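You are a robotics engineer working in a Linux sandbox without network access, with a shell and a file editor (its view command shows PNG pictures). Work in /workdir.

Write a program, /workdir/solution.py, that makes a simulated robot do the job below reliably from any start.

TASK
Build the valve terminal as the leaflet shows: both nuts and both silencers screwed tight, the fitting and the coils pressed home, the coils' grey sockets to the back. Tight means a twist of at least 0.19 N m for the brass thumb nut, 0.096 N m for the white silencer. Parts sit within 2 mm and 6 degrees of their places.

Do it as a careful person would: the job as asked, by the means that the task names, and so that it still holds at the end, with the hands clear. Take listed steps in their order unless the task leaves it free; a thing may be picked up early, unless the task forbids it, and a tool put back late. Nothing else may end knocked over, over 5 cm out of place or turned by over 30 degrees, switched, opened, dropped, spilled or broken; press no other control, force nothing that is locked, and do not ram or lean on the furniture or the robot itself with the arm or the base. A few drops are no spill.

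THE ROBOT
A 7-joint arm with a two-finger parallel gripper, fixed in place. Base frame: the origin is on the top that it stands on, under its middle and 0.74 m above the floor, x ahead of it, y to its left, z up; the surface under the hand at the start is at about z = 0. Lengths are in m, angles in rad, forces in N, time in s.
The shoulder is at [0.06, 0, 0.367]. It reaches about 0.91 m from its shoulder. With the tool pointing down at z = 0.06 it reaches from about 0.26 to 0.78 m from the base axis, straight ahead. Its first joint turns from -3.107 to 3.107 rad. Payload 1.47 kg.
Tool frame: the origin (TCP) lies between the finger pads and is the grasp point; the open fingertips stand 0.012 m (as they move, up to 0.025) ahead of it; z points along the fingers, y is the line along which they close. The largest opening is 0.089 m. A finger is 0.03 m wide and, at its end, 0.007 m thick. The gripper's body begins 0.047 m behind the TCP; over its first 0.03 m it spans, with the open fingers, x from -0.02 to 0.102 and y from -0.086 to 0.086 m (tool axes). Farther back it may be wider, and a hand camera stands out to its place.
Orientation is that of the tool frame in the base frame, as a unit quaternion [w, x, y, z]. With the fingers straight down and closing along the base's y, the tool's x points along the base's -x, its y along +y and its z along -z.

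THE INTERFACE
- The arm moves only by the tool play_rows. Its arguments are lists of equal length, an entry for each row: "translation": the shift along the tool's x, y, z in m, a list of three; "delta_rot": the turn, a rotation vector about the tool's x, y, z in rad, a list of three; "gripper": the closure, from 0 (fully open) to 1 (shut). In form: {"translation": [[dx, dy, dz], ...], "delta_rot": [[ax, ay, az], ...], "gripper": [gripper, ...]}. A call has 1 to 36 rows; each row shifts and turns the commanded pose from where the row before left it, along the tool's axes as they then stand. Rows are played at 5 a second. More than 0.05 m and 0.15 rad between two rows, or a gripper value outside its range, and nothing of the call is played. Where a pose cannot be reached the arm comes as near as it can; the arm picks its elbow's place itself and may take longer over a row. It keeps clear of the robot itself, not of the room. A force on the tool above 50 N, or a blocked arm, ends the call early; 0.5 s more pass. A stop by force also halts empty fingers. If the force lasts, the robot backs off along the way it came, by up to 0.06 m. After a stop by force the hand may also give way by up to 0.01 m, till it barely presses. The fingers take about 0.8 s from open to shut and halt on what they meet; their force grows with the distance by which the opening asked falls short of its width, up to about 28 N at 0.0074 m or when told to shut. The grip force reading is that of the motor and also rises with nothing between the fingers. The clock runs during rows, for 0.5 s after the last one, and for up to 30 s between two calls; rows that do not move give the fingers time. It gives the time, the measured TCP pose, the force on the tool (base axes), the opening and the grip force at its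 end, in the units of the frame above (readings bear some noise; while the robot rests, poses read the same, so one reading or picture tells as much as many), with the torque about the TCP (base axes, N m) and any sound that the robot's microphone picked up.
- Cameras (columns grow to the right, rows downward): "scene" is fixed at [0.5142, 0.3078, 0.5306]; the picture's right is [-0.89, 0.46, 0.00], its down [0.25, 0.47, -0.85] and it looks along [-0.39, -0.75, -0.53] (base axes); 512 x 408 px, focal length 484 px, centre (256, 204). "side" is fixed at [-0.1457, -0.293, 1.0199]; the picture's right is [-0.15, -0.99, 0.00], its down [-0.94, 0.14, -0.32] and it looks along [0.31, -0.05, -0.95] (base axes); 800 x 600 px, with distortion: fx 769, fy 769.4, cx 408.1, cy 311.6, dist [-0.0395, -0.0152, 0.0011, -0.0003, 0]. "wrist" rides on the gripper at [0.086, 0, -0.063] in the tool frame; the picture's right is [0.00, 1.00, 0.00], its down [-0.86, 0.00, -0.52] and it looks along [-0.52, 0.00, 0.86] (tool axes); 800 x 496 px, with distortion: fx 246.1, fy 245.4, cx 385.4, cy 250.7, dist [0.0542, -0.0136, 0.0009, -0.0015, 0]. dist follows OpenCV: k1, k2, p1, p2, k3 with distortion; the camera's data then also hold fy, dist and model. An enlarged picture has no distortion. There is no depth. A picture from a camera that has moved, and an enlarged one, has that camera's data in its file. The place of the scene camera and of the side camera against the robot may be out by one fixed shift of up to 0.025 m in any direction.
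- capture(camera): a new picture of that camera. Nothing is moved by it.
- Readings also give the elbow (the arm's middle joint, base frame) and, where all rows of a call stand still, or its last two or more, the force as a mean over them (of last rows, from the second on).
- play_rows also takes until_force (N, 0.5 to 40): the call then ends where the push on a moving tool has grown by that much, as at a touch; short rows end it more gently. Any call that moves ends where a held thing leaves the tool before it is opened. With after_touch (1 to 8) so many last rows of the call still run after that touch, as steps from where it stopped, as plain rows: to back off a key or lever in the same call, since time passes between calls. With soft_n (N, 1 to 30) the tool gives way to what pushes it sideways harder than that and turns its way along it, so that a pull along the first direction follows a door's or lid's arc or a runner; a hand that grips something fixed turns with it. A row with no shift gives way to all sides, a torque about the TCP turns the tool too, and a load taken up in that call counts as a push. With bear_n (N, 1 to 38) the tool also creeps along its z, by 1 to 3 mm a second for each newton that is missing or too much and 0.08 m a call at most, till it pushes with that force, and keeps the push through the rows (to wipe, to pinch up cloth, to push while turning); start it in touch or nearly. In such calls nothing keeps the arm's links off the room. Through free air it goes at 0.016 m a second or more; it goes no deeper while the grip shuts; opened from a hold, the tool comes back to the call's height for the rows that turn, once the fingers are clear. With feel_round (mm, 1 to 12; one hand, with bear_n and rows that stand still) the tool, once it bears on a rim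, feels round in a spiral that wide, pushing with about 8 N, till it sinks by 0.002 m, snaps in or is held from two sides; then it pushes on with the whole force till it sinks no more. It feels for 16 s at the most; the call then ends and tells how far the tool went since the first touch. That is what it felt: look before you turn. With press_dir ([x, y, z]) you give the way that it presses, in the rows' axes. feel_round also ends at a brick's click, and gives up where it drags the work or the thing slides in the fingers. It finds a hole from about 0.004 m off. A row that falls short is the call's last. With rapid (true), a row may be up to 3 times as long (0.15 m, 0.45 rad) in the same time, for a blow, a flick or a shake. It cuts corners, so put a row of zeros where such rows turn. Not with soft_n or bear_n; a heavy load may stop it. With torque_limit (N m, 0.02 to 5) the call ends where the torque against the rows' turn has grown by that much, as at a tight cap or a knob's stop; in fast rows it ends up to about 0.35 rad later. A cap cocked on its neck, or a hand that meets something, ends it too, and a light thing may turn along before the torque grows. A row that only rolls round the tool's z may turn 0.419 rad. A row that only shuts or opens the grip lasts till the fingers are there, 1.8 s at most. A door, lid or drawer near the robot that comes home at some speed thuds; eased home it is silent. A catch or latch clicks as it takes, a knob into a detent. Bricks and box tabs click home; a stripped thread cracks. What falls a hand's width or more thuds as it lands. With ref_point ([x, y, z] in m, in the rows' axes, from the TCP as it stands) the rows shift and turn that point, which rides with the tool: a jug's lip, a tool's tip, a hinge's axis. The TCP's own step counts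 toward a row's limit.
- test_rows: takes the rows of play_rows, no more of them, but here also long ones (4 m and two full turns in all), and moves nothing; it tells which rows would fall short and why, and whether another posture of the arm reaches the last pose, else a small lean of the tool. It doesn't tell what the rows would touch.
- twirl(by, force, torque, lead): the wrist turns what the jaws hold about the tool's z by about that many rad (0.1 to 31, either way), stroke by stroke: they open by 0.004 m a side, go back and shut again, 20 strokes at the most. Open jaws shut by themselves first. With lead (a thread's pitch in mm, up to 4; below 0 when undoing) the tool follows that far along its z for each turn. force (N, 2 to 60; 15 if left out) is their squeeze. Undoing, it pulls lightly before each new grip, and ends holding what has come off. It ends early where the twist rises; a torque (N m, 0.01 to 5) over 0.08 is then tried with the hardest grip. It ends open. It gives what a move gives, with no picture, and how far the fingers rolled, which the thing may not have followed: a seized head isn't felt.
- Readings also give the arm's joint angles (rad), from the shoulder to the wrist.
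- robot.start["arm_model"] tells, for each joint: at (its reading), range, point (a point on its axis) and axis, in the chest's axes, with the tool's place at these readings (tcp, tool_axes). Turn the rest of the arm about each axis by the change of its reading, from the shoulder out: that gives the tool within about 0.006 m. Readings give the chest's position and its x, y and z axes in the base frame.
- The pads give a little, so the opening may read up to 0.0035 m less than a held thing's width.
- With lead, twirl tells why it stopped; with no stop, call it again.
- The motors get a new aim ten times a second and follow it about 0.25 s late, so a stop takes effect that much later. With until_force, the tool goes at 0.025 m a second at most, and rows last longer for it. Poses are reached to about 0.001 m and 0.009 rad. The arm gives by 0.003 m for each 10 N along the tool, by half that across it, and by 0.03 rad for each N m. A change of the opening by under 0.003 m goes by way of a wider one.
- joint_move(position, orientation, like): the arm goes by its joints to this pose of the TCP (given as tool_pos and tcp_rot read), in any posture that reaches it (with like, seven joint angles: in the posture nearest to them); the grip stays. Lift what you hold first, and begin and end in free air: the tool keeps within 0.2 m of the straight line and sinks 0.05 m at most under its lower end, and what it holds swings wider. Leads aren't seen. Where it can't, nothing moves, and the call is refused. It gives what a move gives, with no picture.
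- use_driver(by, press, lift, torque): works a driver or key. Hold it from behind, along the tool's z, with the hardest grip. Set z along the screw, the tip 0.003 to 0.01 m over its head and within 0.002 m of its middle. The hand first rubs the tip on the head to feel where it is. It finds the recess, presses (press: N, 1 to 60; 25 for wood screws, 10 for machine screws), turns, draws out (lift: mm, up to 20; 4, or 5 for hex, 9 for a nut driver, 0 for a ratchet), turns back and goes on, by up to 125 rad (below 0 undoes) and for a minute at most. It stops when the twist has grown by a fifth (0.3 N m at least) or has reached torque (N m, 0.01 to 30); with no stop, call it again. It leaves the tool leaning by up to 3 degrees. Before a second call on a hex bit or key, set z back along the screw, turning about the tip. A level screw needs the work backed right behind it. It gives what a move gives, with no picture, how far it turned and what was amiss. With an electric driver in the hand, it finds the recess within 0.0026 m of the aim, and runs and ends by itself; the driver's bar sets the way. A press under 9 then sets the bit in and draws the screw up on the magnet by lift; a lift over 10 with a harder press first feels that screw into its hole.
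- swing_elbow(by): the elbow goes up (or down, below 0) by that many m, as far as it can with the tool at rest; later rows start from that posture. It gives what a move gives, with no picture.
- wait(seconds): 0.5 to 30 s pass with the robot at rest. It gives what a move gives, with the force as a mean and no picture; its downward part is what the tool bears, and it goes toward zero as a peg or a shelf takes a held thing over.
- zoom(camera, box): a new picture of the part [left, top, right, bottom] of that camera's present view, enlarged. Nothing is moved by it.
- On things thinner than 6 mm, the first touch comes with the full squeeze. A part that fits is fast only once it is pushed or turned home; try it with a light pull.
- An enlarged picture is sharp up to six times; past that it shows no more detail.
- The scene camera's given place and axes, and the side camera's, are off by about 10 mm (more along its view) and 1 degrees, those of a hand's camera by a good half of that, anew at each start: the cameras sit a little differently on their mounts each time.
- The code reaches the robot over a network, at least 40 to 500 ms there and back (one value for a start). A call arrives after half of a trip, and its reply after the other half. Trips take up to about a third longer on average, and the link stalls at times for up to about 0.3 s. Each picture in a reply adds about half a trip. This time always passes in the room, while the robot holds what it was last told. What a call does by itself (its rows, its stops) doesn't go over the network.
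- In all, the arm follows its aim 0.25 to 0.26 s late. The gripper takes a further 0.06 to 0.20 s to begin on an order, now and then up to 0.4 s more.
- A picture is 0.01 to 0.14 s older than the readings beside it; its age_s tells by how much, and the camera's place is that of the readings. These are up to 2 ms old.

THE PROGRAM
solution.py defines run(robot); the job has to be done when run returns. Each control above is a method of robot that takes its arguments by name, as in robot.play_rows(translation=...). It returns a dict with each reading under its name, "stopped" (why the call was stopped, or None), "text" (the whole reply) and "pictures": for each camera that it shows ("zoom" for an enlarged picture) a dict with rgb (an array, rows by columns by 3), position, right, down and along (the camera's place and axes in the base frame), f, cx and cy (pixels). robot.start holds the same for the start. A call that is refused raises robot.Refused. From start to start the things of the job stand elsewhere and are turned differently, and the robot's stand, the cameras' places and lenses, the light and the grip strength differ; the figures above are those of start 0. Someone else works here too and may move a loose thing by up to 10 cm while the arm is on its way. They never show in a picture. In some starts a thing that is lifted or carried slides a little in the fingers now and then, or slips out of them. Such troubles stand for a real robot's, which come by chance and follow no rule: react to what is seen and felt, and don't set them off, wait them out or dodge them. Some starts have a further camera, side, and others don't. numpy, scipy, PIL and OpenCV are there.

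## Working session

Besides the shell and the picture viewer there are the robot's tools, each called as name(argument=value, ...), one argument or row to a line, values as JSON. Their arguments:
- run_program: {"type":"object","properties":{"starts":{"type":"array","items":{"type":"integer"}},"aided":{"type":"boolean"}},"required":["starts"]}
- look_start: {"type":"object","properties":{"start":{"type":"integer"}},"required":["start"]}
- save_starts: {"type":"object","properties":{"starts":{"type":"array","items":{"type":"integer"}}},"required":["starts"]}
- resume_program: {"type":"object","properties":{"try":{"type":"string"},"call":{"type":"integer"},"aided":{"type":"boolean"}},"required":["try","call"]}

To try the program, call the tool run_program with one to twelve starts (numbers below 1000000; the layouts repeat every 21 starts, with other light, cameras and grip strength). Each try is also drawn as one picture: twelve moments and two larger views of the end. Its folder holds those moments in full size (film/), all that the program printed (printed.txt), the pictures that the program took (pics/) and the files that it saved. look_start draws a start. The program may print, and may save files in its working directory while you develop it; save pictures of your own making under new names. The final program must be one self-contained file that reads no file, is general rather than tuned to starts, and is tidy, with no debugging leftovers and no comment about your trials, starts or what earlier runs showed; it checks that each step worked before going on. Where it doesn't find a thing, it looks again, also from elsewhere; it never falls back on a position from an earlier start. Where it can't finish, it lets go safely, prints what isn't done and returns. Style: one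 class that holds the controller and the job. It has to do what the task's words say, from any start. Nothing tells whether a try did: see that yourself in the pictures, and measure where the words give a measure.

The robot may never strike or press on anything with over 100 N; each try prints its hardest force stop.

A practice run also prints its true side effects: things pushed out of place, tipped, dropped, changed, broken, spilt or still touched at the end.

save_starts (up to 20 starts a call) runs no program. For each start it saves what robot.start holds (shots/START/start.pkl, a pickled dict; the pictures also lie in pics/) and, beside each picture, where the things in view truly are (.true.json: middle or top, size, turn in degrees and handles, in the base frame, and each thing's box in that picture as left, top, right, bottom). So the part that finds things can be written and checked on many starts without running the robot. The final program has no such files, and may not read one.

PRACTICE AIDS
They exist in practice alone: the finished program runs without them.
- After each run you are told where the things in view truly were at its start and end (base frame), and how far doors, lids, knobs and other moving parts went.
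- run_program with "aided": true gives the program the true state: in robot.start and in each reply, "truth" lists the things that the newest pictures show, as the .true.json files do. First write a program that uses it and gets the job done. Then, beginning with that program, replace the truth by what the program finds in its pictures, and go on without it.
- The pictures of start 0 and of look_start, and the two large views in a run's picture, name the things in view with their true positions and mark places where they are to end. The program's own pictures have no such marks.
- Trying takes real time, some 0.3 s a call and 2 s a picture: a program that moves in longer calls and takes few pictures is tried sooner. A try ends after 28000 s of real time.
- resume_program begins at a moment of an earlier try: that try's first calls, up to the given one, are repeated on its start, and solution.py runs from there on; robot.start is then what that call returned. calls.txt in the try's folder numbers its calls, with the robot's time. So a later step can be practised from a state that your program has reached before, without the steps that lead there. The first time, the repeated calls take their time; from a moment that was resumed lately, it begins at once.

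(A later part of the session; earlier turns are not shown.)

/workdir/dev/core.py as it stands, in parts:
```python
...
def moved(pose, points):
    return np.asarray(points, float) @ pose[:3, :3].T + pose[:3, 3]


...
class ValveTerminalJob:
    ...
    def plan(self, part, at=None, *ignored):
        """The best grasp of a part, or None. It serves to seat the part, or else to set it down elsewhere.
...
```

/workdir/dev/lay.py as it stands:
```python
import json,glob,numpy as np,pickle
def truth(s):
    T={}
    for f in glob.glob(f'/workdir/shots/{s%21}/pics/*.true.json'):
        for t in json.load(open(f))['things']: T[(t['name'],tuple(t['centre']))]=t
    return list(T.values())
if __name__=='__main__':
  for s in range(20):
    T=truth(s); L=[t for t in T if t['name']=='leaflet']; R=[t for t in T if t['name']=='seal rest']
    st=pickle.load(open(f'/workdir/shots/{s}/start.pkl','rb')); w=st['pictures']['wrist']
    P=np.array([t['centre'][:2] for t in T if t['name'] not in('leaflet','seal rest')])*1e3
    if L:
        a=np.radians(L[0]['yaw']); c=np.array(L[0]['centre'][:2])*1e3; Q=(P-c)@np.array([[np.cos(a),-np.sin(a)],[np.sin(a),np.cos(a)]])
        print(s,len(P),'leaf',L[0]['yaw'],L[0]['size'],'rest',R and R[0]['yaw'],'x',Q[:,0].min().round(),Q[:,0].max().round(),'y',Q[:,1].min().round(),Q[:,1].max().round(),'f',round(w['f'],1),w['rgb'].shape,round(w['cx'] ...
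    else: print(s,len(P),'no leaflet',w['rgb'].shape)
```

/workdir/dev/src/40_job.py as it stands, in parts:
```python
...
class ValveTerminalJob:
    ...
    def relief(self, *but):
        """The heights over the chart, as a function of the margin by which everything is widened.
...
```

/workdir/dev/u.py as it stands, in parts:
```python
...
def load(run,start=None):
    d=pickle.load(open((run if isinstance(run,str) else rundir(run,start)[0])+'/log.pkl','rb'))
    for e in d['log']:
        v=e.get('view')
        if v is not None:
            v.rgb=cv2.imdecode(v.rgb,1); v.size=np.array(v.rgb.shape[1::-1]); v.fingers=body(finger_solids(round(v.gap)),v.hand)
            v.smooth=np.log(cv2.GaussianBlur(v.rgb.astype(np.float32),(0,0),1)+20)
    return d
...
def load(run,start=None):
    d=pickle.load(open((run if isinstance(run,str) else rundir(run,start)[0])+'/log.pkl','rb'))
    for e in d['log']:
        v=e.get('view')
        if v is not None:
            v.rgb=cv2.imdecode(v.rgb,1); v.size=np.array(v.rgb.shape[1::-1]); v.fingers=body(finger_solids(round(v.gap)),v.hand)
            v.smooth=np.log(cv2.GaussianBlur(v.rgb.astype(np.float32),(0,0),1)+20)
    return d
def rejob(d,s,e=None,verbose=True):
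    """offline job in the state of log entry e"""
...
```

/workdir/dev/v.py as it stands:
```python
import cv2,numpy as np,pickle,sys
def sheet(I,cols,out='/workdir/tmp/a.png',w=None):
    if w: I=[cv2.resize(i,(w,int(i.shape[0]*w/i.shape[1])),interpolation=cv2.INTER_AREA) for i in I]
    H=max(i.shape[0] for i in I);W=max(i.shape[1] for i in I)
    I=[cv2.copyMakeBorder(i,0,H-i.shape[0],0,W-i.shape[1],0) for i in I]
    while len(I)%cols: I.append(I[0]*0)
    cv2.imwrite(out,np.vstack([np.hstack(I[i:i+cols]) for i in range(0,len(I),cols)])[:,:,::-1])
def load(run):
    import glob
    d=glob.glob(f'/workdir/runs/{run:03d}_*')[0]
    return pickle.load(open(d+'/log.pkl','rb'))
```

View /workdir/tmp/a.png

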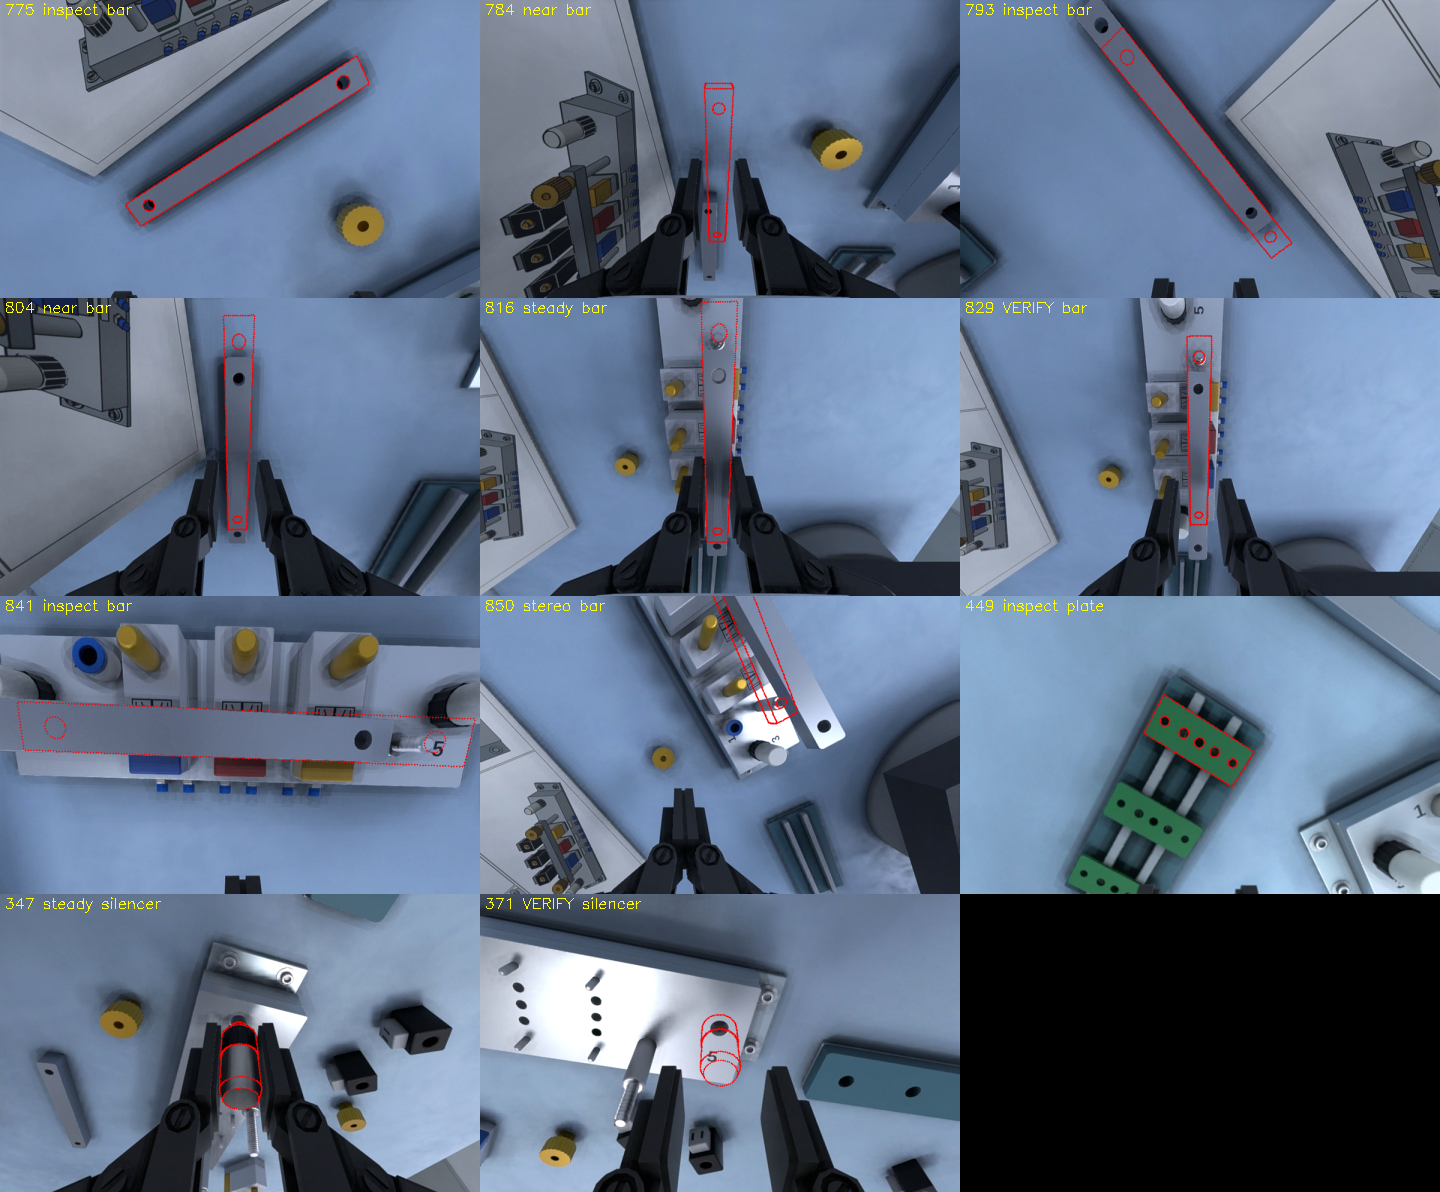

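```bash
cd /workdir; for s in 11 16 14 17 19 4; do grep -E "held (sil|nut)|depth|twirl|FELT" runs/024_start$s/full.txt | grep -v "> twirl" | awk '/held/{n=$3;k=0} /depth/&&n{print n,$0} /FELT/&&n{print} /twirl/{k++; if(k<=3)print "     ",$0; if(k==3)n=""}' | cut -c1-100; done | awk '{printf "%s%s", (/depth|FELT/?"\n":" "), $0}' | sed -E "s/\['fingers[^]]*\]?//g; s/twirl 0\.[0-9]+//g; s/ +/ /g" | cut -c1-220
cat > tmp/q.py <<'E'
exec(open('/workdir/dev/u.py').read())
d=load(24,17); j=rejob(d,17); part=min([p for p in j.loose if p.name=='plate'],key=j.distance_from_manifold); print(part.pose)
rel=j.relief(part); print([(p.name,moved(inv(j.manifold.pose),p.pose[:3,3]).round()) for p in j.loose])
h=rel(1); cv2.imwrite('/workdir/tmp/a.png',np.uint8(np.clip(h*3,0,255))[::-1][250:850,150:1150])
print(j.plan(part,(-38,0)))
E
python3 tmp/q.py
```

```text
silencer [184] depth 4.404 need 2.4 [0.46 0.08] [-0.4, -1.0, -1.2] [190] [ 0.36 -0.02 2.1 ] 29.6 [202] [0.36 0.08 1.5 ] 29.8 [212] [0.56 0.18 1. ] 29.6 
silencer [356] depth 3.795 need 2.4 [-0.03 -0.07] [-0.5, -0.5, 1.1] [364] [ 0.47 -0.37 2.7 ] 29.7 [374] [-0.43 -1.27 2.8 ] 29.6 [385] [-0.33 -0.97 2.3 ] 29.3 
[982] FELT [ 1.95 -9.58 5.23] stopped in row 5: it sank and bears again, or is held from two sides;
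[ [1021] depth 11.202 need 6.0 [-0.46 -0.9 ] [0.0, 0.1, -1.1]
nut [1072] depth 1.675 need 2.0 [0.09 0.27] [0.5, 1.3, 0.0]
[1076] FELT [ 0.16 0.21 -0.2 ] stopped in row 5: it sank and bears again, or is held from two sides [1083] [0.59 0.17 5.92] 37.9 [1094] [ 0.29 -0.43 5.22] 37.5 [1105] [ 0.09 -0.73 5.12] 37.6 
nut [1283] depth 1.389 need 2.0 [ 0.07 -1.41] [0.8, -1.8, 0.6]
[1300] FELT [-0.43 -0.33 -1.3 ] None [1307] [5.47 2.19 2.61] 37.8 [1318] [-0.83 -0.01 2.31] 37.6 [1331] [-0.63 0.19 2.51] 37.8 
silencer [178] depth 3.404 need 2.4 [ 0.5 -0.13] [-0.2, 0.1, -0.2] [184] [1.7 1.47 2.2 ] 29.7 [196] [1. 0.07 1.8 ] 29.6 [206] [ 0.5 -0.63 1.4 ] 29.8 
silencer [318] depth 3.8 need 2.4 [ 0.13 -0.63] [-0.1, 0.5, 0.6] [325] [ 0.43 -0.73 2.7 ] 29.7 [335] [ 0.53 -0.53 2.1 ] 29.6 [347] [ 0.13 -1.03 1.9 ] 29.6 
silencer [243] depth 3.769 need 2.4 [ 0.2 -0.15] [0.2, 1.0, -0.1] [250] [0.6 0.15 2.83] 29.5 [265] [ 0.7 -0.25 2.63] 29.8 [276] [0.8 0.25 2.33] 29.7 
silencer [401] depth 4.256 need 2.4 [ 0.36 -0.16] [0.9, -0.5, 0.5] [408] [ 0.56 -0.06 2.14] 29.7 [420] [ 0.66 -0.36 1.64] 29.6 [430] [ 0.56 -0.86 1.74] 29.5 
nut [852] depth 1.503 need 2.0 [ 0.07 -0.38] [0.6, 0.4, -0.2]
[858] FELT [ 0.24 0.17 -0.2 ] stopped in row 5: it sank and bears again, or is held from two sides; [865] [-0.43 -0.78 6. ] 37.5 [879] [-0.63 -0.48 6. ] 38.0 [890] [-0.33 -0.58 4.5 ] 37.6 
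nut [1085] depth 2.175 need 2.0 [-0.29 -0.04] [0.3, -0.6, 0.9] [1092] [0.21 0.06 5.52] 37.5 [1103] [ 0.11 -0.24 4.82] 37.7 [1115] [ 0.01 -0.24 4.62] 37.4 
silencer [174] depth 3.909 need 2.4 [-0.48 0.22] [0.1, 0.5, 0.4] [182] [0.12 0.62 2.59] 31.0 [192] [ 0.22 -0.38 2.89] 29.7 [203] [0.42 0.52 2.59] 29.5 
silencer [312] depth 4.255 need 2.4 [ 0.09 -0.11] [-0.5, -0.7, 0.4] [320] [0.69 0.49 2.24] 29.3 [331] [0.79 0.19 1.54] 29.5 [343] [0.69 0.29 1.04] 29.7 
silencer [181] depth 4.709 need 2.4 [ 0.09 -0.42] [0.3, -1.4, 0.0] [187] [ 0.19 -0.32 1.79] 29.4 [198] [ 0.09 -0.42 1.09] 30.7 [209] [ 0.09 -0.62 0.59] 29.6 
silencer [341] depth 3.494 need 2.4 [ 0.62 -0.81] [-0.3, -0.9, 0.7] [348] [ 1.52 -0.61 2.71] 30.0 [359] [ 1.52 -1.41 3.31] 29.6 [370] [ 1.52 -1.21 3.11] 29.4 
nut [749] depth 2.546 need 2.0 [-0.23 0.02] [-0.3, 3.6, -0.7] [756] [-0.23 -0.98 5.45] 38.2 [766] [0.27 0.42 4.95] 38.1 [777] [ 0.27 -0.08 5.05] 37.4 
nut [1008] depth 1.878 need 2.0 [ 0.54 -0.55] [-0.2, -0.5, 0.3]
[1015] FELT [-0.26 0.05 -1.5 ] stopped in row 5: it sank and bears again, or is held from two sides [1022] [-0.26 -0.15 4.12] 37.8 [1032] [-0.06 0.35 4.12] 37.7 [1043] [-0.26 -1.05 3.42] 38.0 
silencer [178] depth 4.286 need 2.4 [-0.56 0.33] [0.4, -1.1, 0.2] [185] [-0.56 0.43 2.01] 29.5 [196] [-0.36 0.73 2.11] 29.6 [207] [-0.36 0.53 1.81] 29.6 
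silencer [356] depth 2.631 need 2.4 [ 0.41 -0.22] [-2.6, -1.1, -0.3] [362] [1.51 0.48 5.67] 29.8 [368] [ 0.11 -0.02 5.37] 0.0 
[[ -0.97  -0.26   0.   415.16]
 [  0.26  -0.97   0.   100.7 ]
 [ -0.     0.     1.    16.25]
 [  0.     0.     0.     1.  ]]
[('holder', array([256., -30.,  -0.])), ('rest', array([-216.,   89.,   -0.])), ('yellow valve', array([-235., -147.,   -0.])), ('nut', array([  86., -146.,   -0.])), ('coil', array([242., 159.,   0.])), ('red valve', array([  10., -116.,   -0.])), ('bar', array([-48., 111.,   0.])), ('coil', array([295.,  42.,   0.])), ('blue valve', array([-400.,  188.,    0.])), ('coil', array([366.,  15.,   0.])), ('plate', array([-263.,   62.,   16.])), ('nut', array([323., 166.,  -0.])), ('plate', array([-216.,   89.,   16.])), ('plate', array([-169.,  115.,   16.]))]
None
```

View /workdir/tmp/a.png

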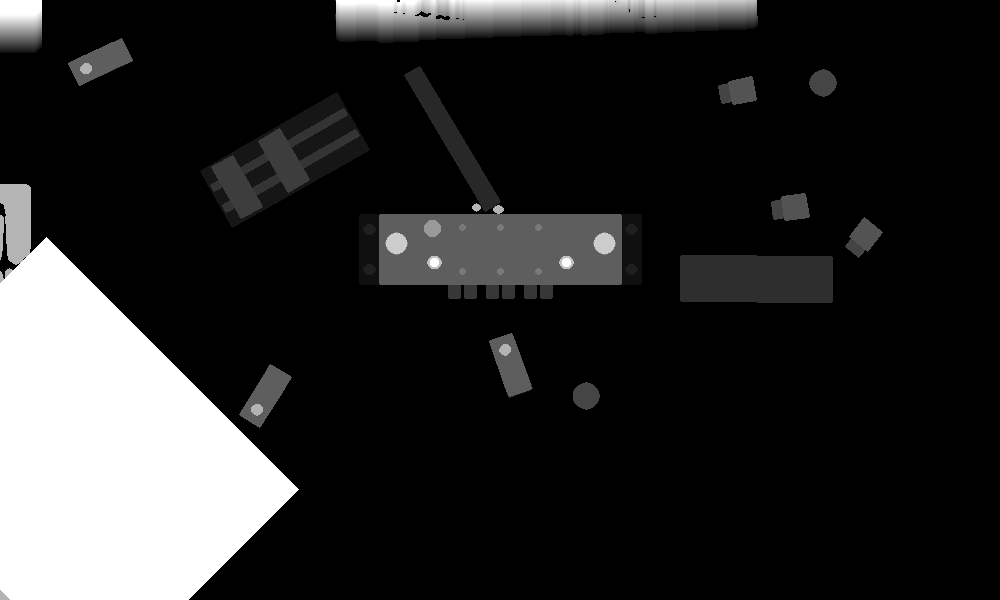

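```bash
cd /workdir; ls; wc -l dev/src/*.py; cat dev/src/10_geo.py dev/src/20_see.py
```

```text
__pycache__
dev
mk.sh
pics
runs
shots
solution.py
start0
tmp
  293 dev/src/10_geo.py
  160 dev/src/20_see.py
  173 dev/src/30_find.py
   54 dev/src/35_grip.py
  372 dev/src/40_job.py
  194 dev/src/50_world.py
  199 dev/src/60_work.py
  203 dev/src/70_build.py
 1648 total
"""Builds the valve terminal with the wrist camera and the force sensor.

Lengths are in mm and poses are 4 x 4 matrices in the base frame. A part's own frame stands on its
foot; the manifold's stands on the table under its middle hole, with x toward port 5 and y to the back.
"""
from functools import lru_cache
from itertools import product
from types import SimpleNamespace as Record

import cv2
import numpy as np
from numpy.linalg import inv, norm
from scipy.optimize import least_squares
from scipy.spatial import cKDTree
from scipy.spatial.transform import Rotation


# Geometry

SHOULDER = np.array([60., 0])
UP = np.array([0., 0, 1])


def frame(position=(0, 0, 0), turn=(0, 0, 0)):
    pose = np.eye(4)
    pose[:3, :3] = cv2.Rodrigues(np.array(turn, float))[0]
    pose[:3, 3] = position
    return pose


def level(x, y, z=0, yaw=0):
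    return frame((x, y, z), (0, 0, yaw))


def hand_frame(position, yaw, pitch=0):
    """Fingers down with the camera toward yaw; pitch swings the fingers toward the camera's side."""
    return level(*position, yaw) @ np.diag([1., -1, -1, 1]) @ frame(turn=(0, pitch, 0))


def raised(pose, by):
    return level(0, 0, by) @ pose


def nudged(pose, step, pivot):
    """The pose shifted by step[:3] and turned by step[3:] about the pivot."""
    return frame(pivot + step[:3], step[3:]) @ frame(-pivot) @ pose


def moved(pose, points):
    return np.asarray(points, float) @ pose[:3, :3].T + pose[:3, 3]


def turn_of(pose):
    return Rotation.from_matrix(pose[:3, :3]).as_rotvec()


def yaw_of(pose):
    return np.arctan2(pose[1, 0], pose[0, 0])


def azimuth_of(point):
    return np.arctan2(point[1] - SHOULDER[1], point[0] - SHOULDER[0])


def from_shoulder(radius, azimuth):
    return SHOULDER + radius * np.array([np.cos(azimuth), np.sin(azimuth)])


def wrap(angle):
    return (angle + np.pi) % (2 * np.pi) - np.pi


def unit(vectors):
    return vectors / np.maximum(norm(vectors, axis=-1, keepdims=True), 1e-9)


def lattice(*axes):
    return np.stack(np.meshgrid(*axes, indexing='ij'), -1).reshape(-1, len(axes))


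# Shapes: every thing is a list of coloured convex prisms

def prism(outline, bottom, top, colour, taper=1.0):
    outline = np.array(outline, float)
    count, middle = len(outline), outline.mean(0)
    this = np.arange(count)
    following = np.roll(this, -1)
    corners = np.r_[np.c_[outline, np.full(count, bottom)],
                    np.c_[middle + (outline - middle) * taper, np.full(count, top)]]
    sides = unit(np.cross(corners[following] - corners[this], corners[this + count] - corners[this]))
    edges = np.r_[np.c_[this, following, this, np.full(count, count)],
                  np.c_[this + count, following + count, this, np.full(count, count + 1)],
                  np.c_[following, following + count, this, following]]
    return Record(corners=corners, middle=corners.mean(0), edges=edges, colour=colour,
                  normals=np.r_[sides, [[0, 0, -1], [0, 0, 1]]],
                  levels=np.r_[(sides * corners[:count]).sum(1), -bottom, top])


def rod(radius, bottom, top, colour, at=(0, 0), taper=1.0):
    angles = np.arange(24) * np.pi / 12
    return prism(radius * np.c_[np.cos(angles), np.sin(angles)] + at, bottom, top, colour, taper)


def block(xs, ys, zs, colour):
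    (left, right), (front, back) = sorted(xs), sorted(ys)
    return prism([(right, front), (right, back), (left, back), (left, front)], *zs, colour)


def hole(radius, z, at=(0, 0)):
    return rod(radius, z - .02, z + .02, 'hole', at)


def body(solids, pose):
    return Record(solids=solids, pose=pose)


def corners_of(solids):
    return np.concatenate([solid.corners for solid in solids])


def middle_of(solids):
    corners = corners_of(solids)
    return (corners.min(0) + corners.max(0)) / 2


DECK = 30
STATIONS = (-38, 0, 38)
SUPPLY_PORT, EXHAUST_PORTS, STUDS = (-68, 21), ((-104, 6), (104, 6)), ((-66, -13), (66, -13))
AIR_HOLES = list(product(STATIONS, (-10, 0, 10)))
MANIFOLD = (
    [block((-120, 120), (-34, 34), (0, DECK), 'grey')]
    + [hole(2.35, DECK, at) for at in AIR_HOLES]
    + [hole(4.85, DECK, at) for at in EXHAUST_PORTS] + [hole(5.2, DECK, SUPPLY_PORT)]
    + [rod(2, DECK, 39, 'grey', at) for at in product(STATIONS, (-22, 22))]
    + [rod(radius, low, high, 'grey', at) for at in STUDS for radius, low, high in ((5.5, DECK, 63), (3, 63, 83))])
MANIFOLD_TRIM = (
    [block((side * 120, side * 140), (-34, 34), (0, 4), 'grey') for side in (-1, 1)]
    + [rod(4.5, 4, 9, 'grey', at) for at in product((-131, 131), (-20, 20))]
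    + [block((x + side - 5, x + side + 5), (-48, -34), (7, 17), 'blue') for x in STATIONS for side in (-8, 8)])


def pinch(axis, width, point, bite):
    """A way to hold a part: the closing axis, the width, the point between the pads and how far the tips pass it."""
    return Record(axis=axis, width=width, point=np.array(point, float), bite=bite)


def kind(count, solids, mark, period, pinches=(), tumbles=(), heights=(0, 0, 0), push=8, torque=0, snaps=False):
    """A sort of part.

    mark is a telling patch (colour, size, place, leeway), period the turn after which the part looks the same (0 for
    round ones) and tumbles the other ways it can lie. The heights are those of its foot where it meets its seat, where
    it has surely gone in under the force push, and where it ends: dropped on, snapped in or screwed down with torque.
    """
    entry, entered, seated = heights
    return Record(count=count, solids=solids, mark=mark, period=np.radians(period), pinches=pinches, tumbles=tumbles,
                  entry=entry, entered=entered, seated=seated, push=push, torque=torque, snaps=snaps)


UPRIGHT, ON_HEAD = (0, 0, 0), (0, 180, 0)
ON_SIDE, ON_OTHER_SIDE, ON_FRONT, ON_BACK = (0, 90, 0), (0, -90, 0), (90, 0, 0), (-90, 0, 0)


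def valve(cap):
    solids = [block((-11.5, 11.5), (-28.8, 28.8), (0, 10), 'grey'),
              block((-11.5, 11.5), (-18, 28.8), (10, 30), 'grey'), block((-11.4, 11.4), (-28.7, -18), (10, 29.7), cap),
              rod(4.3, 30, 55, 'brass', (0, 16)), rod(4.3, 55, 58.2, 'brass', (0, 16), taper=.7)]
    return kind(1, solids, (cap, 11, (0, -23, 22), 9), 360, [pinch(1, 58, (0, 0, 19), 6), pinch(0, 23, (0, 0, 22), 6)],
                (ON_SIDE, ON_OTHER_SIDE, ON_FRONT, ON_BACK), heights=(39, 35.8, 33))


KINDS = {
    'holder': kind(1, [block((-75, 75), (-22, 22), (0, 14), 'teal')], ('teal', 34, (0, 0, 14), 60), 180),
    'rest': kind(1, [block((-78, 78), (-32, 32), (0, 6), 'tray')]
                 + [block((-76, 76), (y - 3, y + 3), (6, 16), 'steel') for y in (-12, 12)],
                 ('tray', 46, (0, 0, 10), 55), 180),
    'plate': kind(3, [block((-11.5, 11.5), (-29, 29), (0, 3), 'green')]
                  + [hole(2.5 if abs(y) > 10 else 2.8, 3, (0, y)) for y in (-22, -10, 0, 10, 22)],
                  ('green', 22, (0, 0, 3), 20), 180,
                  [pinch(axis, width, (0, 0, 1.5), bite) for axis, width in ((1, 58), (0, 23)) for bite in (2.5, .8)],
                  heights=(39, 35.8, DECK)),
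    'blue valve': valve('blue'),
    'red valve': valve('red'),
    'yellow valve': valve('brass'),
    'nut': kind(2, [rod(6.8, 0, 9.7, 'brass'), rod(12.15, 9.7, 21.7, 'brass'), hole(3.25, 21.7), hole(3.25, 0)],
                ('brass', 18, (0, 0, 16), 8), 0, [pinch(1, 24.7, (0, 0, 15.5), 5)], (ON_SIDE, ON_HEAD),
                heights=(83, 81, 75), push=5, torque=.225),
    'fitting': kind(1, [rod(4.4, 0, 8.6, 'steel'), rod(7.1, 8.6, 25.4, 'steel'), rod(7, 25.4, 28.6, 'blue'),
                        hole(3.8, 28.6)], ('blue', 9, (0, 0, 27), 7), 0, [pinch(1, 15, (0, 0, 18), 5)], (ON_SIDE,),
                    heights=(DECK, 26.5, 21), push=13, snaps=True),
    'coil': kind(3, [block((-11, 11), (-11.4, 11.4), (0, 26.4), 'black'), hole(5, 26.4), hole(5, 0),
                     block((-8, 8), (11.4, 21.8), (6, 21.4), 'grey')], ('black', 20, (0, 0, 16), 10), 360,
                 [pinch(0, 22.6, (0, 0, 19), 5), pinch(1, 33.6, (0, 5.1, 17), 4)],
                 (ON_SIDE, ON_OTHER_SIDE, ON_FRONT, ON_BACK, ON_HEAD), heights=(91, 84, 63), snaps=True),
    'silencer': kind(2, [rod(4.65, 0, 7.8, 'black'), rod(9.5, 7.8, 21.5, 'black'), rod(9.1, 21.5, 39.3, 'white'),
                         rod(9.1, 39.3, 43.4, 'white', taper=.83)],
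                     ('white', 15, (0, 0, 36), 10), 0, [pinch(1, 19.7, (0, 0, 16), 4)], (ON_SIDE,),
                     heights=(DECK, 27.6, 23.3), push=5, torque=.14),
    'bar': kind(1, [block((-78, 78), (-8, 8), (0, 12), 'grey'), hole(3.6, 12, (-66, 0)), hole(3.6, 12, (66, 0))],
                ('grey', 14, (0, 0, 12), 70), 180, [pinch(1, 16, (x, 0, 7), 4) for x in (0, -19, 19, -45, 45)],
                heights=(83, 77, 63)),
}
FURNITURE = ('holder', 'rest')
PARTS = [name for name in KINDS if name not in FURNITURE]
LEAFLET = ([('fitting', SUPPLY_PORT)] + [('silencer', at) for at in EXHAUST_PORTS] + [('plate', (x, 0)) for x in STATIONS]
           + [(f'{colour} valve', (x, 0)) for colour, x in zip(('blue', 'red', 'yellow'), STATIONS)]
           + [('bar', (0, -13))] + [('nut', at) for at in STUDS] + [('coil', (x, 16)) for x in STATIONS])

STAND = [block((-140, 140), (-127, 228), (70, 100), 'black'), rod(100, 0, 70, 'black'),
         rod(66, 100, 450, 'white', (60, 0)), rod(25, 100, 900, 'black', (-100, 190))]
PALM = [block((-28, 28), (-51, 51), (-100, -46), 'black'), block((-37, 37), (-53, 51), (-175, -100), 'black'),
        block((-57, -28), (-17, 17), (-120, -79), 'black'), block((35, 80), (-12, 12), (-130, -92), 'black'),
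        block((73, 102), (-15, 15), (-99, -63), 'black')]


def tip_ahead(gap):
    """How far the fingertips stand ahead of the TCP at this opening."""
    return float(np.interp(gap, (0, 12.6, 22, 40, 62, 88.6), (24.4, 25.2, 25.3, 24.1, 20.7, 12.3)))


@lru_cache(maxsize=None)
def finger_solids(gap):
    """Pad, rib, knuckle and the two links of both fingers, in the tool frame."""
    pieces = ((16.3, 0, 7.5, -42, 0), (9, 7, 13.5, -50, -12), (15, 0, 19, -62, -39),
              (8, 19, 34, -75, -47), (8, 34, 51, -100, -57))
    tip = tip_ahead(gap)
    return [block((-half, half), (side * (gap / 2 + inner), side * min(gap / 2 + outer, 88)),
                  (tip + rear, tip + front), 'black')
            for side in (-1, 1) for half, inner, outer, rear, front in pieces]


def skin(solids, spacing):
    """Points all over the boxes around these solids."""
    points = []
    for solid in solids:
        low, high = solid.corners.min(0), solid.corners.max(0)
        grid = lattice(*(np.linspace(a, b, int(np.ceil((b - a) / spacing)) + 1) for a, b in zip(low, high)))
        points.append(grid[((grid == low) | (grid == high)).any(1)])
    return np.concatenate(points)


PALM_POINTS = skin(PALM, 10)


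@lru_cache(maxsize=None)
def finger_points(gap):
    return skin(finger_solids(gap), 4)


def covered(points, eye, bodies):
    """Which points the bodies hide from the eye."""
    hidden = np.zeros(len(points), bool)
    sight = unit(points.mean(0) - eye)
    spread = norm(np.cross(points - eye, sight), axis=1).max()
    for thing in bodies:
        into = inv(thing.pose)
        near, far, line = moved(into, points), moved(into, eye), into[:3, :3] @ sight
        for solid in thing.solids:
            aside = solid.middle - far - line * (line @ (solid.middle - far))
            if solid.colour == 'hole' or norm(aside) > spread + norm(solid.corners[0] - solid.middle):
                continue
            start = near @ solid.normals.T - solid.levels + .15
            slope = (far - near) @ solid.normals.T + 1e-9
            crossing = -start / slope
            hidden |= np.where(slope < 0, crossing, 0).max(1) < np.where(slope > 0, crossing, 1).min(1)
    return hidden


def contour(thing, eye, spacing):
    """Points and tangents along the outlines and the top rims that a body shows to the eye."""
    local = moved(inv(thing.pose), eye)
    starts, spans = [], []
    for solid in thing.solids:
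        facing, edges = solid.normals @ local > solid.levels, solid.edges
        shown = (facing[edges[:, 2]] != facing[edges[:, 3]]) | (facing[-1] & (edges[:, 3] == len(facing) - 1))
        if solid.colour == 'hole':
            shown = edges[:, 3] == len(facing) - 1
        starts.append(solid.corners[edges[shown, 0]])
        spans.append(solid.corners[edges[shown, 1]] - starts[-1])
    starts, spans = np.concatenate(starts), np.concatenate(spans)
    counts = np.ceil(norm(spans, axis=1) / spacing).astype(int)
    edge = np.repeat(np.arange(len(counts)), counts)
    share = np.concatenate([(np.arange(count) + .5) / count for count in counts])
    return moved(thing.pose, starts[edge] + spans[edge] * share[:, None]), unit(spans[edge]) @ thing.pose[:3, :3].T


def overlap(one, other):
    """Whether either body's middle lies in or close by the other."""
    for inner, outer in ((one, other), (other, one)):
        corners = corners_of(outer.solids)
        point = moved(inv(outer.pose) @ inner.pose, middle_of(inner.solids))
        if (point > corners.min(0) - 5).all() and (point < corners.max(0) + 5).all():
            return True
    return False


# Pictures

def project(view, points, camera=None):
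    camera = view.pose if camera is None else camera
    local = (points - camera[:3, 3]) @ camera[:3, :3]
    return view.centre + view.focal * local[..., :2] / np.maximum(local[..., 2:], 1)


def inside(view, pixels, border=2):
    return ((pixels > border) & (pixels < view.size - 1 - border)).all(-1)


def onto_plane(view, pixels, z):
    slopes = (np.array(pixels, float) - view.centre) / view.focal
    rays = np.c_[slopes, np.ones(len(slopes))] @ view.pose[:3, :3].T
    return view.pose[:3, 3] + rays * (view.pose[2, 3] - z) / np.maximum(-rays[:, 2:], .05)


def sample(image, pixels):
    pixels = np.ascontiguousarray(pixels, np.float32)
    return cv2.remap(image, pixels, None, cv2.INTER_LINEAR, borderMode=cv2.BORDER_REPLICATE)


def peaks(score, least, span):
    rows, columns = np.nonzero((score > least) & (score >= cv2.dilate(score, np.ones((span, span), np.uint8))))
    return np.c_[rows, columns][np.argsort(-score[rows, columns])]


def trace(view, thing, others, reach):
    """Looks across a body's expected outline for the picture's edges, up to reach mm to either side."""
    eye = view.pose[:3, 3]
    points, tangents = contour(thing, eye, 1.3)
    seen = inside(view, project(view, points), 4) & ~covered(points, eye, [thing, view.fingers, *others])
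    points, tangents = points[seen], tangents[seen]
    if len(points) < 12:
        return None
    pixels = project(view, points)
    normals = unit(project(view, points + .1 * tangents) - pixels)[:, ::-1] * (1, -1)
    scale = view.focal / ((points - eye) @ view.pose[:3, 2]).mean()
    half = int(2 * reach * scale) + 3
    offsets = np.arange(-half, half + 1) / 2
    profiles = sample(view.smooth, pixels[:, None] + normals[:, None] * offsets[:, None])
    slopes = norm(np.gradient(profiles, axis=1), axis=2) * 2
    crest = (slopes[:, 1:-1] >= slopes[:, :-2]) & (slopes[:, 1:-1] >= slopes[:, 2:])
    merit = crest * np.sqrt(slopes[:, 1:-1]) * np.exp(-.5 * (offsets[1:-1] / offsets[-1]) ** 2)
    best, row = merit.argmax(1) + 1, np.arange(len(points))
    before, top, after = (slopes[row, best + k] for k in (-1, 0, 1))
    shift = offsets[best] + np.clip((after - before) / np.maximum(2 * top - before - after, 1e-6), -1, 1) / 4
    weights = np.clip((top - .015) / .025, 0, 1) * (merit.max(1) > 0)
    return Record(view=view, points=points, normals=normals, scale=scale, weights=weights,
                  found=pixels + normals * shift[:, None])


def misses(edges, points, camera=None):
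    return ((project(edges.view, points, camera) - edges.found) * edges.normals).sum(1) / edges.scale


def fit(thing, views, others, freedom, axes=np.eye(3), reaches=(2.5, 1.8, 1.2, .8, .6, .6), crosswise=False):
    """Fits a body to the edges in the views; freedom bounds its shifts and turns along the given axes.

    Gives the pose and the share of the expected outline that the least convincing picture bears out. With crosswise,
    only edges that run across the picture count, as only these tell of a change in height.
    """
    pivot = moved(thing.pose, middle_of(thing.solids))
    basis = np.kron(np.eye(2), axes) * freedom
    state, pose, support = np.zeros(6), thing.pose, 0
    for reach in reaches:
        traced = [trace(view, body(thing.solids, pose), others, reach) for view in views]
        traced = [edges for edges in traced if edges]
        if not traced:
            return pose, 0

        def errors(trial):
            change = nudged(thing.pose, basis @ trial, pivot) @ inv(pose)
            return np.concatenate([misses(edges, moved(change, edges.points)) for edges in traced])

        heed = np.concatenate([edges.normals[:, 1] ** (4 * crosswise) for edges in traced])
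        weights = heed * np.concatenate([edges.weights for edges in traced])
        error = errors(state)
        slopes = np.array([errors(state + step) - error for step in np.eye(6) * .01]).T / .01
        change = np.zeros(6)
        for _ in range(6):
            trust = weights / (1 + ((error + slopes @ change) / (reach / 3)) ** 2)
            change = -np.linalg.solve(slopes.T * trust @ slopes + np.eye(6), slopes.T * trust @ error + state)
        state += change
        pose = nudged(thing.pose, basis @ state, pivot)
        tolerance = max(.35, .8 / min(edges.scale for edges in traced))
        borne = weights * (np.abs(error + slopes @ change) < tolerance)
        firsts = np.cumsum([0] + [len(edges.points) for edges in traced[:-1]])
        support = (np.add.reduceat(borne, firsts) / np.add.reduceat(heed, firsts)).min()
    return pose, support


def best_of(fits):
    return max(fits, key=lambda result: result[1])


def find_manifold(view):
    """The manifold's pose in this view, guessed from its grid of air holes and proved by its edges, or None."""
    width, height = view.size
    corners = onto_plane(view, [(0, 0), (width, 0), (0, height), (width, height)], DECK)[:, :2]
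    low, cell = np.maximum(corners.min(0), view.pose[:2, 3] - 450), .6
    xs, ys = (np.arange(a, b, cell) for a, b in zip(low, np.minimum(corners.max(0), view.pose[:2, 3] + 450)))
    pixels = project(view, lattice(xs, ys, [DECK])).reshape(len(xs), len(ys), 2)
    shade = sample(view.smooth, pixels).mean(2)
    dark = (cv2.GaussianBlur(shade, (0, 0), 5) - cv2.GaussianBlur(shade, (0, 0), 2)) * inside(view, pixels)
    spots = low @ (1, 1j) + cell * peaks(dark, .05, 7)[:700] @ (1, 1j)
    first, last = np.nonzero(np.abs(np.abs(spots - spots[:, None]) / 76 - 1) < .16)
    if not len(first):
        return None
    middles, steps = (spots[first] + spots[last]) / 2, (spots[last] - spots[first]) / 76
    grid = np.array(AIR_HOLES) @ (1, 1j)
    nearest = cKDTree(np.c_[spots.real, spots.imag])
    places = middles[:, None] + steps[:, None] * grid
    distances, matches = nearest.query(np.stack([places.real, places.imag], -1))
    scores = np.maximum(0, 1 - (distances / 2) ** 2).sum(1)
    best, most = None, .45
    for index in np.argsort(-scores)[:6]:
        if scores[index] < 6:
            break
        used = distances[index] < 2
        step, middle = np.polyfit(grid[used], spots[matches[index, used]], 1)
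        seen = view.pose[:3, 3] + ((middle.real, middle.imag, DECK) - view.pose[:3, 3]) / abs(step)
        guess = body(MANIFOLD, level(*seen - (0, 0, DECK), np.angle(step)))
        pose, support = fit(guess, [view], [], (5, 5, 5, .02, .02, .03), reaches=(3.5, 2.5, 1.8, 1.2, .8, .6))
        if support > most:
            best, most = pose, support
    return best


def given_mount(views):
    """Where the pictures' own data place the camera on the tool, leaving out a common offset of the readings."""
    turns = np.array([view.read[:3, :3] for view in views])
    shifts = np.array([(view.given - view.read)[:3, 3] for view in views])
    terms = np.concatenate([np.c_[turn, np.eye(3)[:, :2]] for turn in turns])
    return frame(np.linalg.lstsq(terms, shifts.ravel(), rcond=None)[0][:3],
                 np.mean([turn_of(inv(view.read) @ view.given) for view in views], 0))


def adjust_mount(sightings, manifold):
    """The camera mount's error, the manifold's pose that agrees best with all sightings, and their scatter."""
    traced = [(one.edges, moved(inv(one.pose), one.edges.points)) for one in sightings]
    spread = np.array([8, 8, 8, .015, .015, .015, 50, 50, .2, .005, .005])

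    def unpack(state):
        values = state * spread
        return frame(values[:3], values[3:6]), manifold @ level(*values[6:8], 0, values[8]), values[9:]

    def errors(state):
        mount, pose, lean = unpack(state)
        return np.concatenate([state * .7] + [
            edges.weights * misses(edges, moved(pose, points), nudged(
                edges.view.given @ mount, np.r_[0, 0, 0, lean, 0], edges.view.hand[:3, 3]))
            for edges, points in traced])

    state = least_squares(errors, np.zeros(11)).x
    state = least_squares(errors, state, loss='soft_l1', f_scale=.15).x
    return (*unpack(state)[:2], np.median(np.abs(errors(state))))
```

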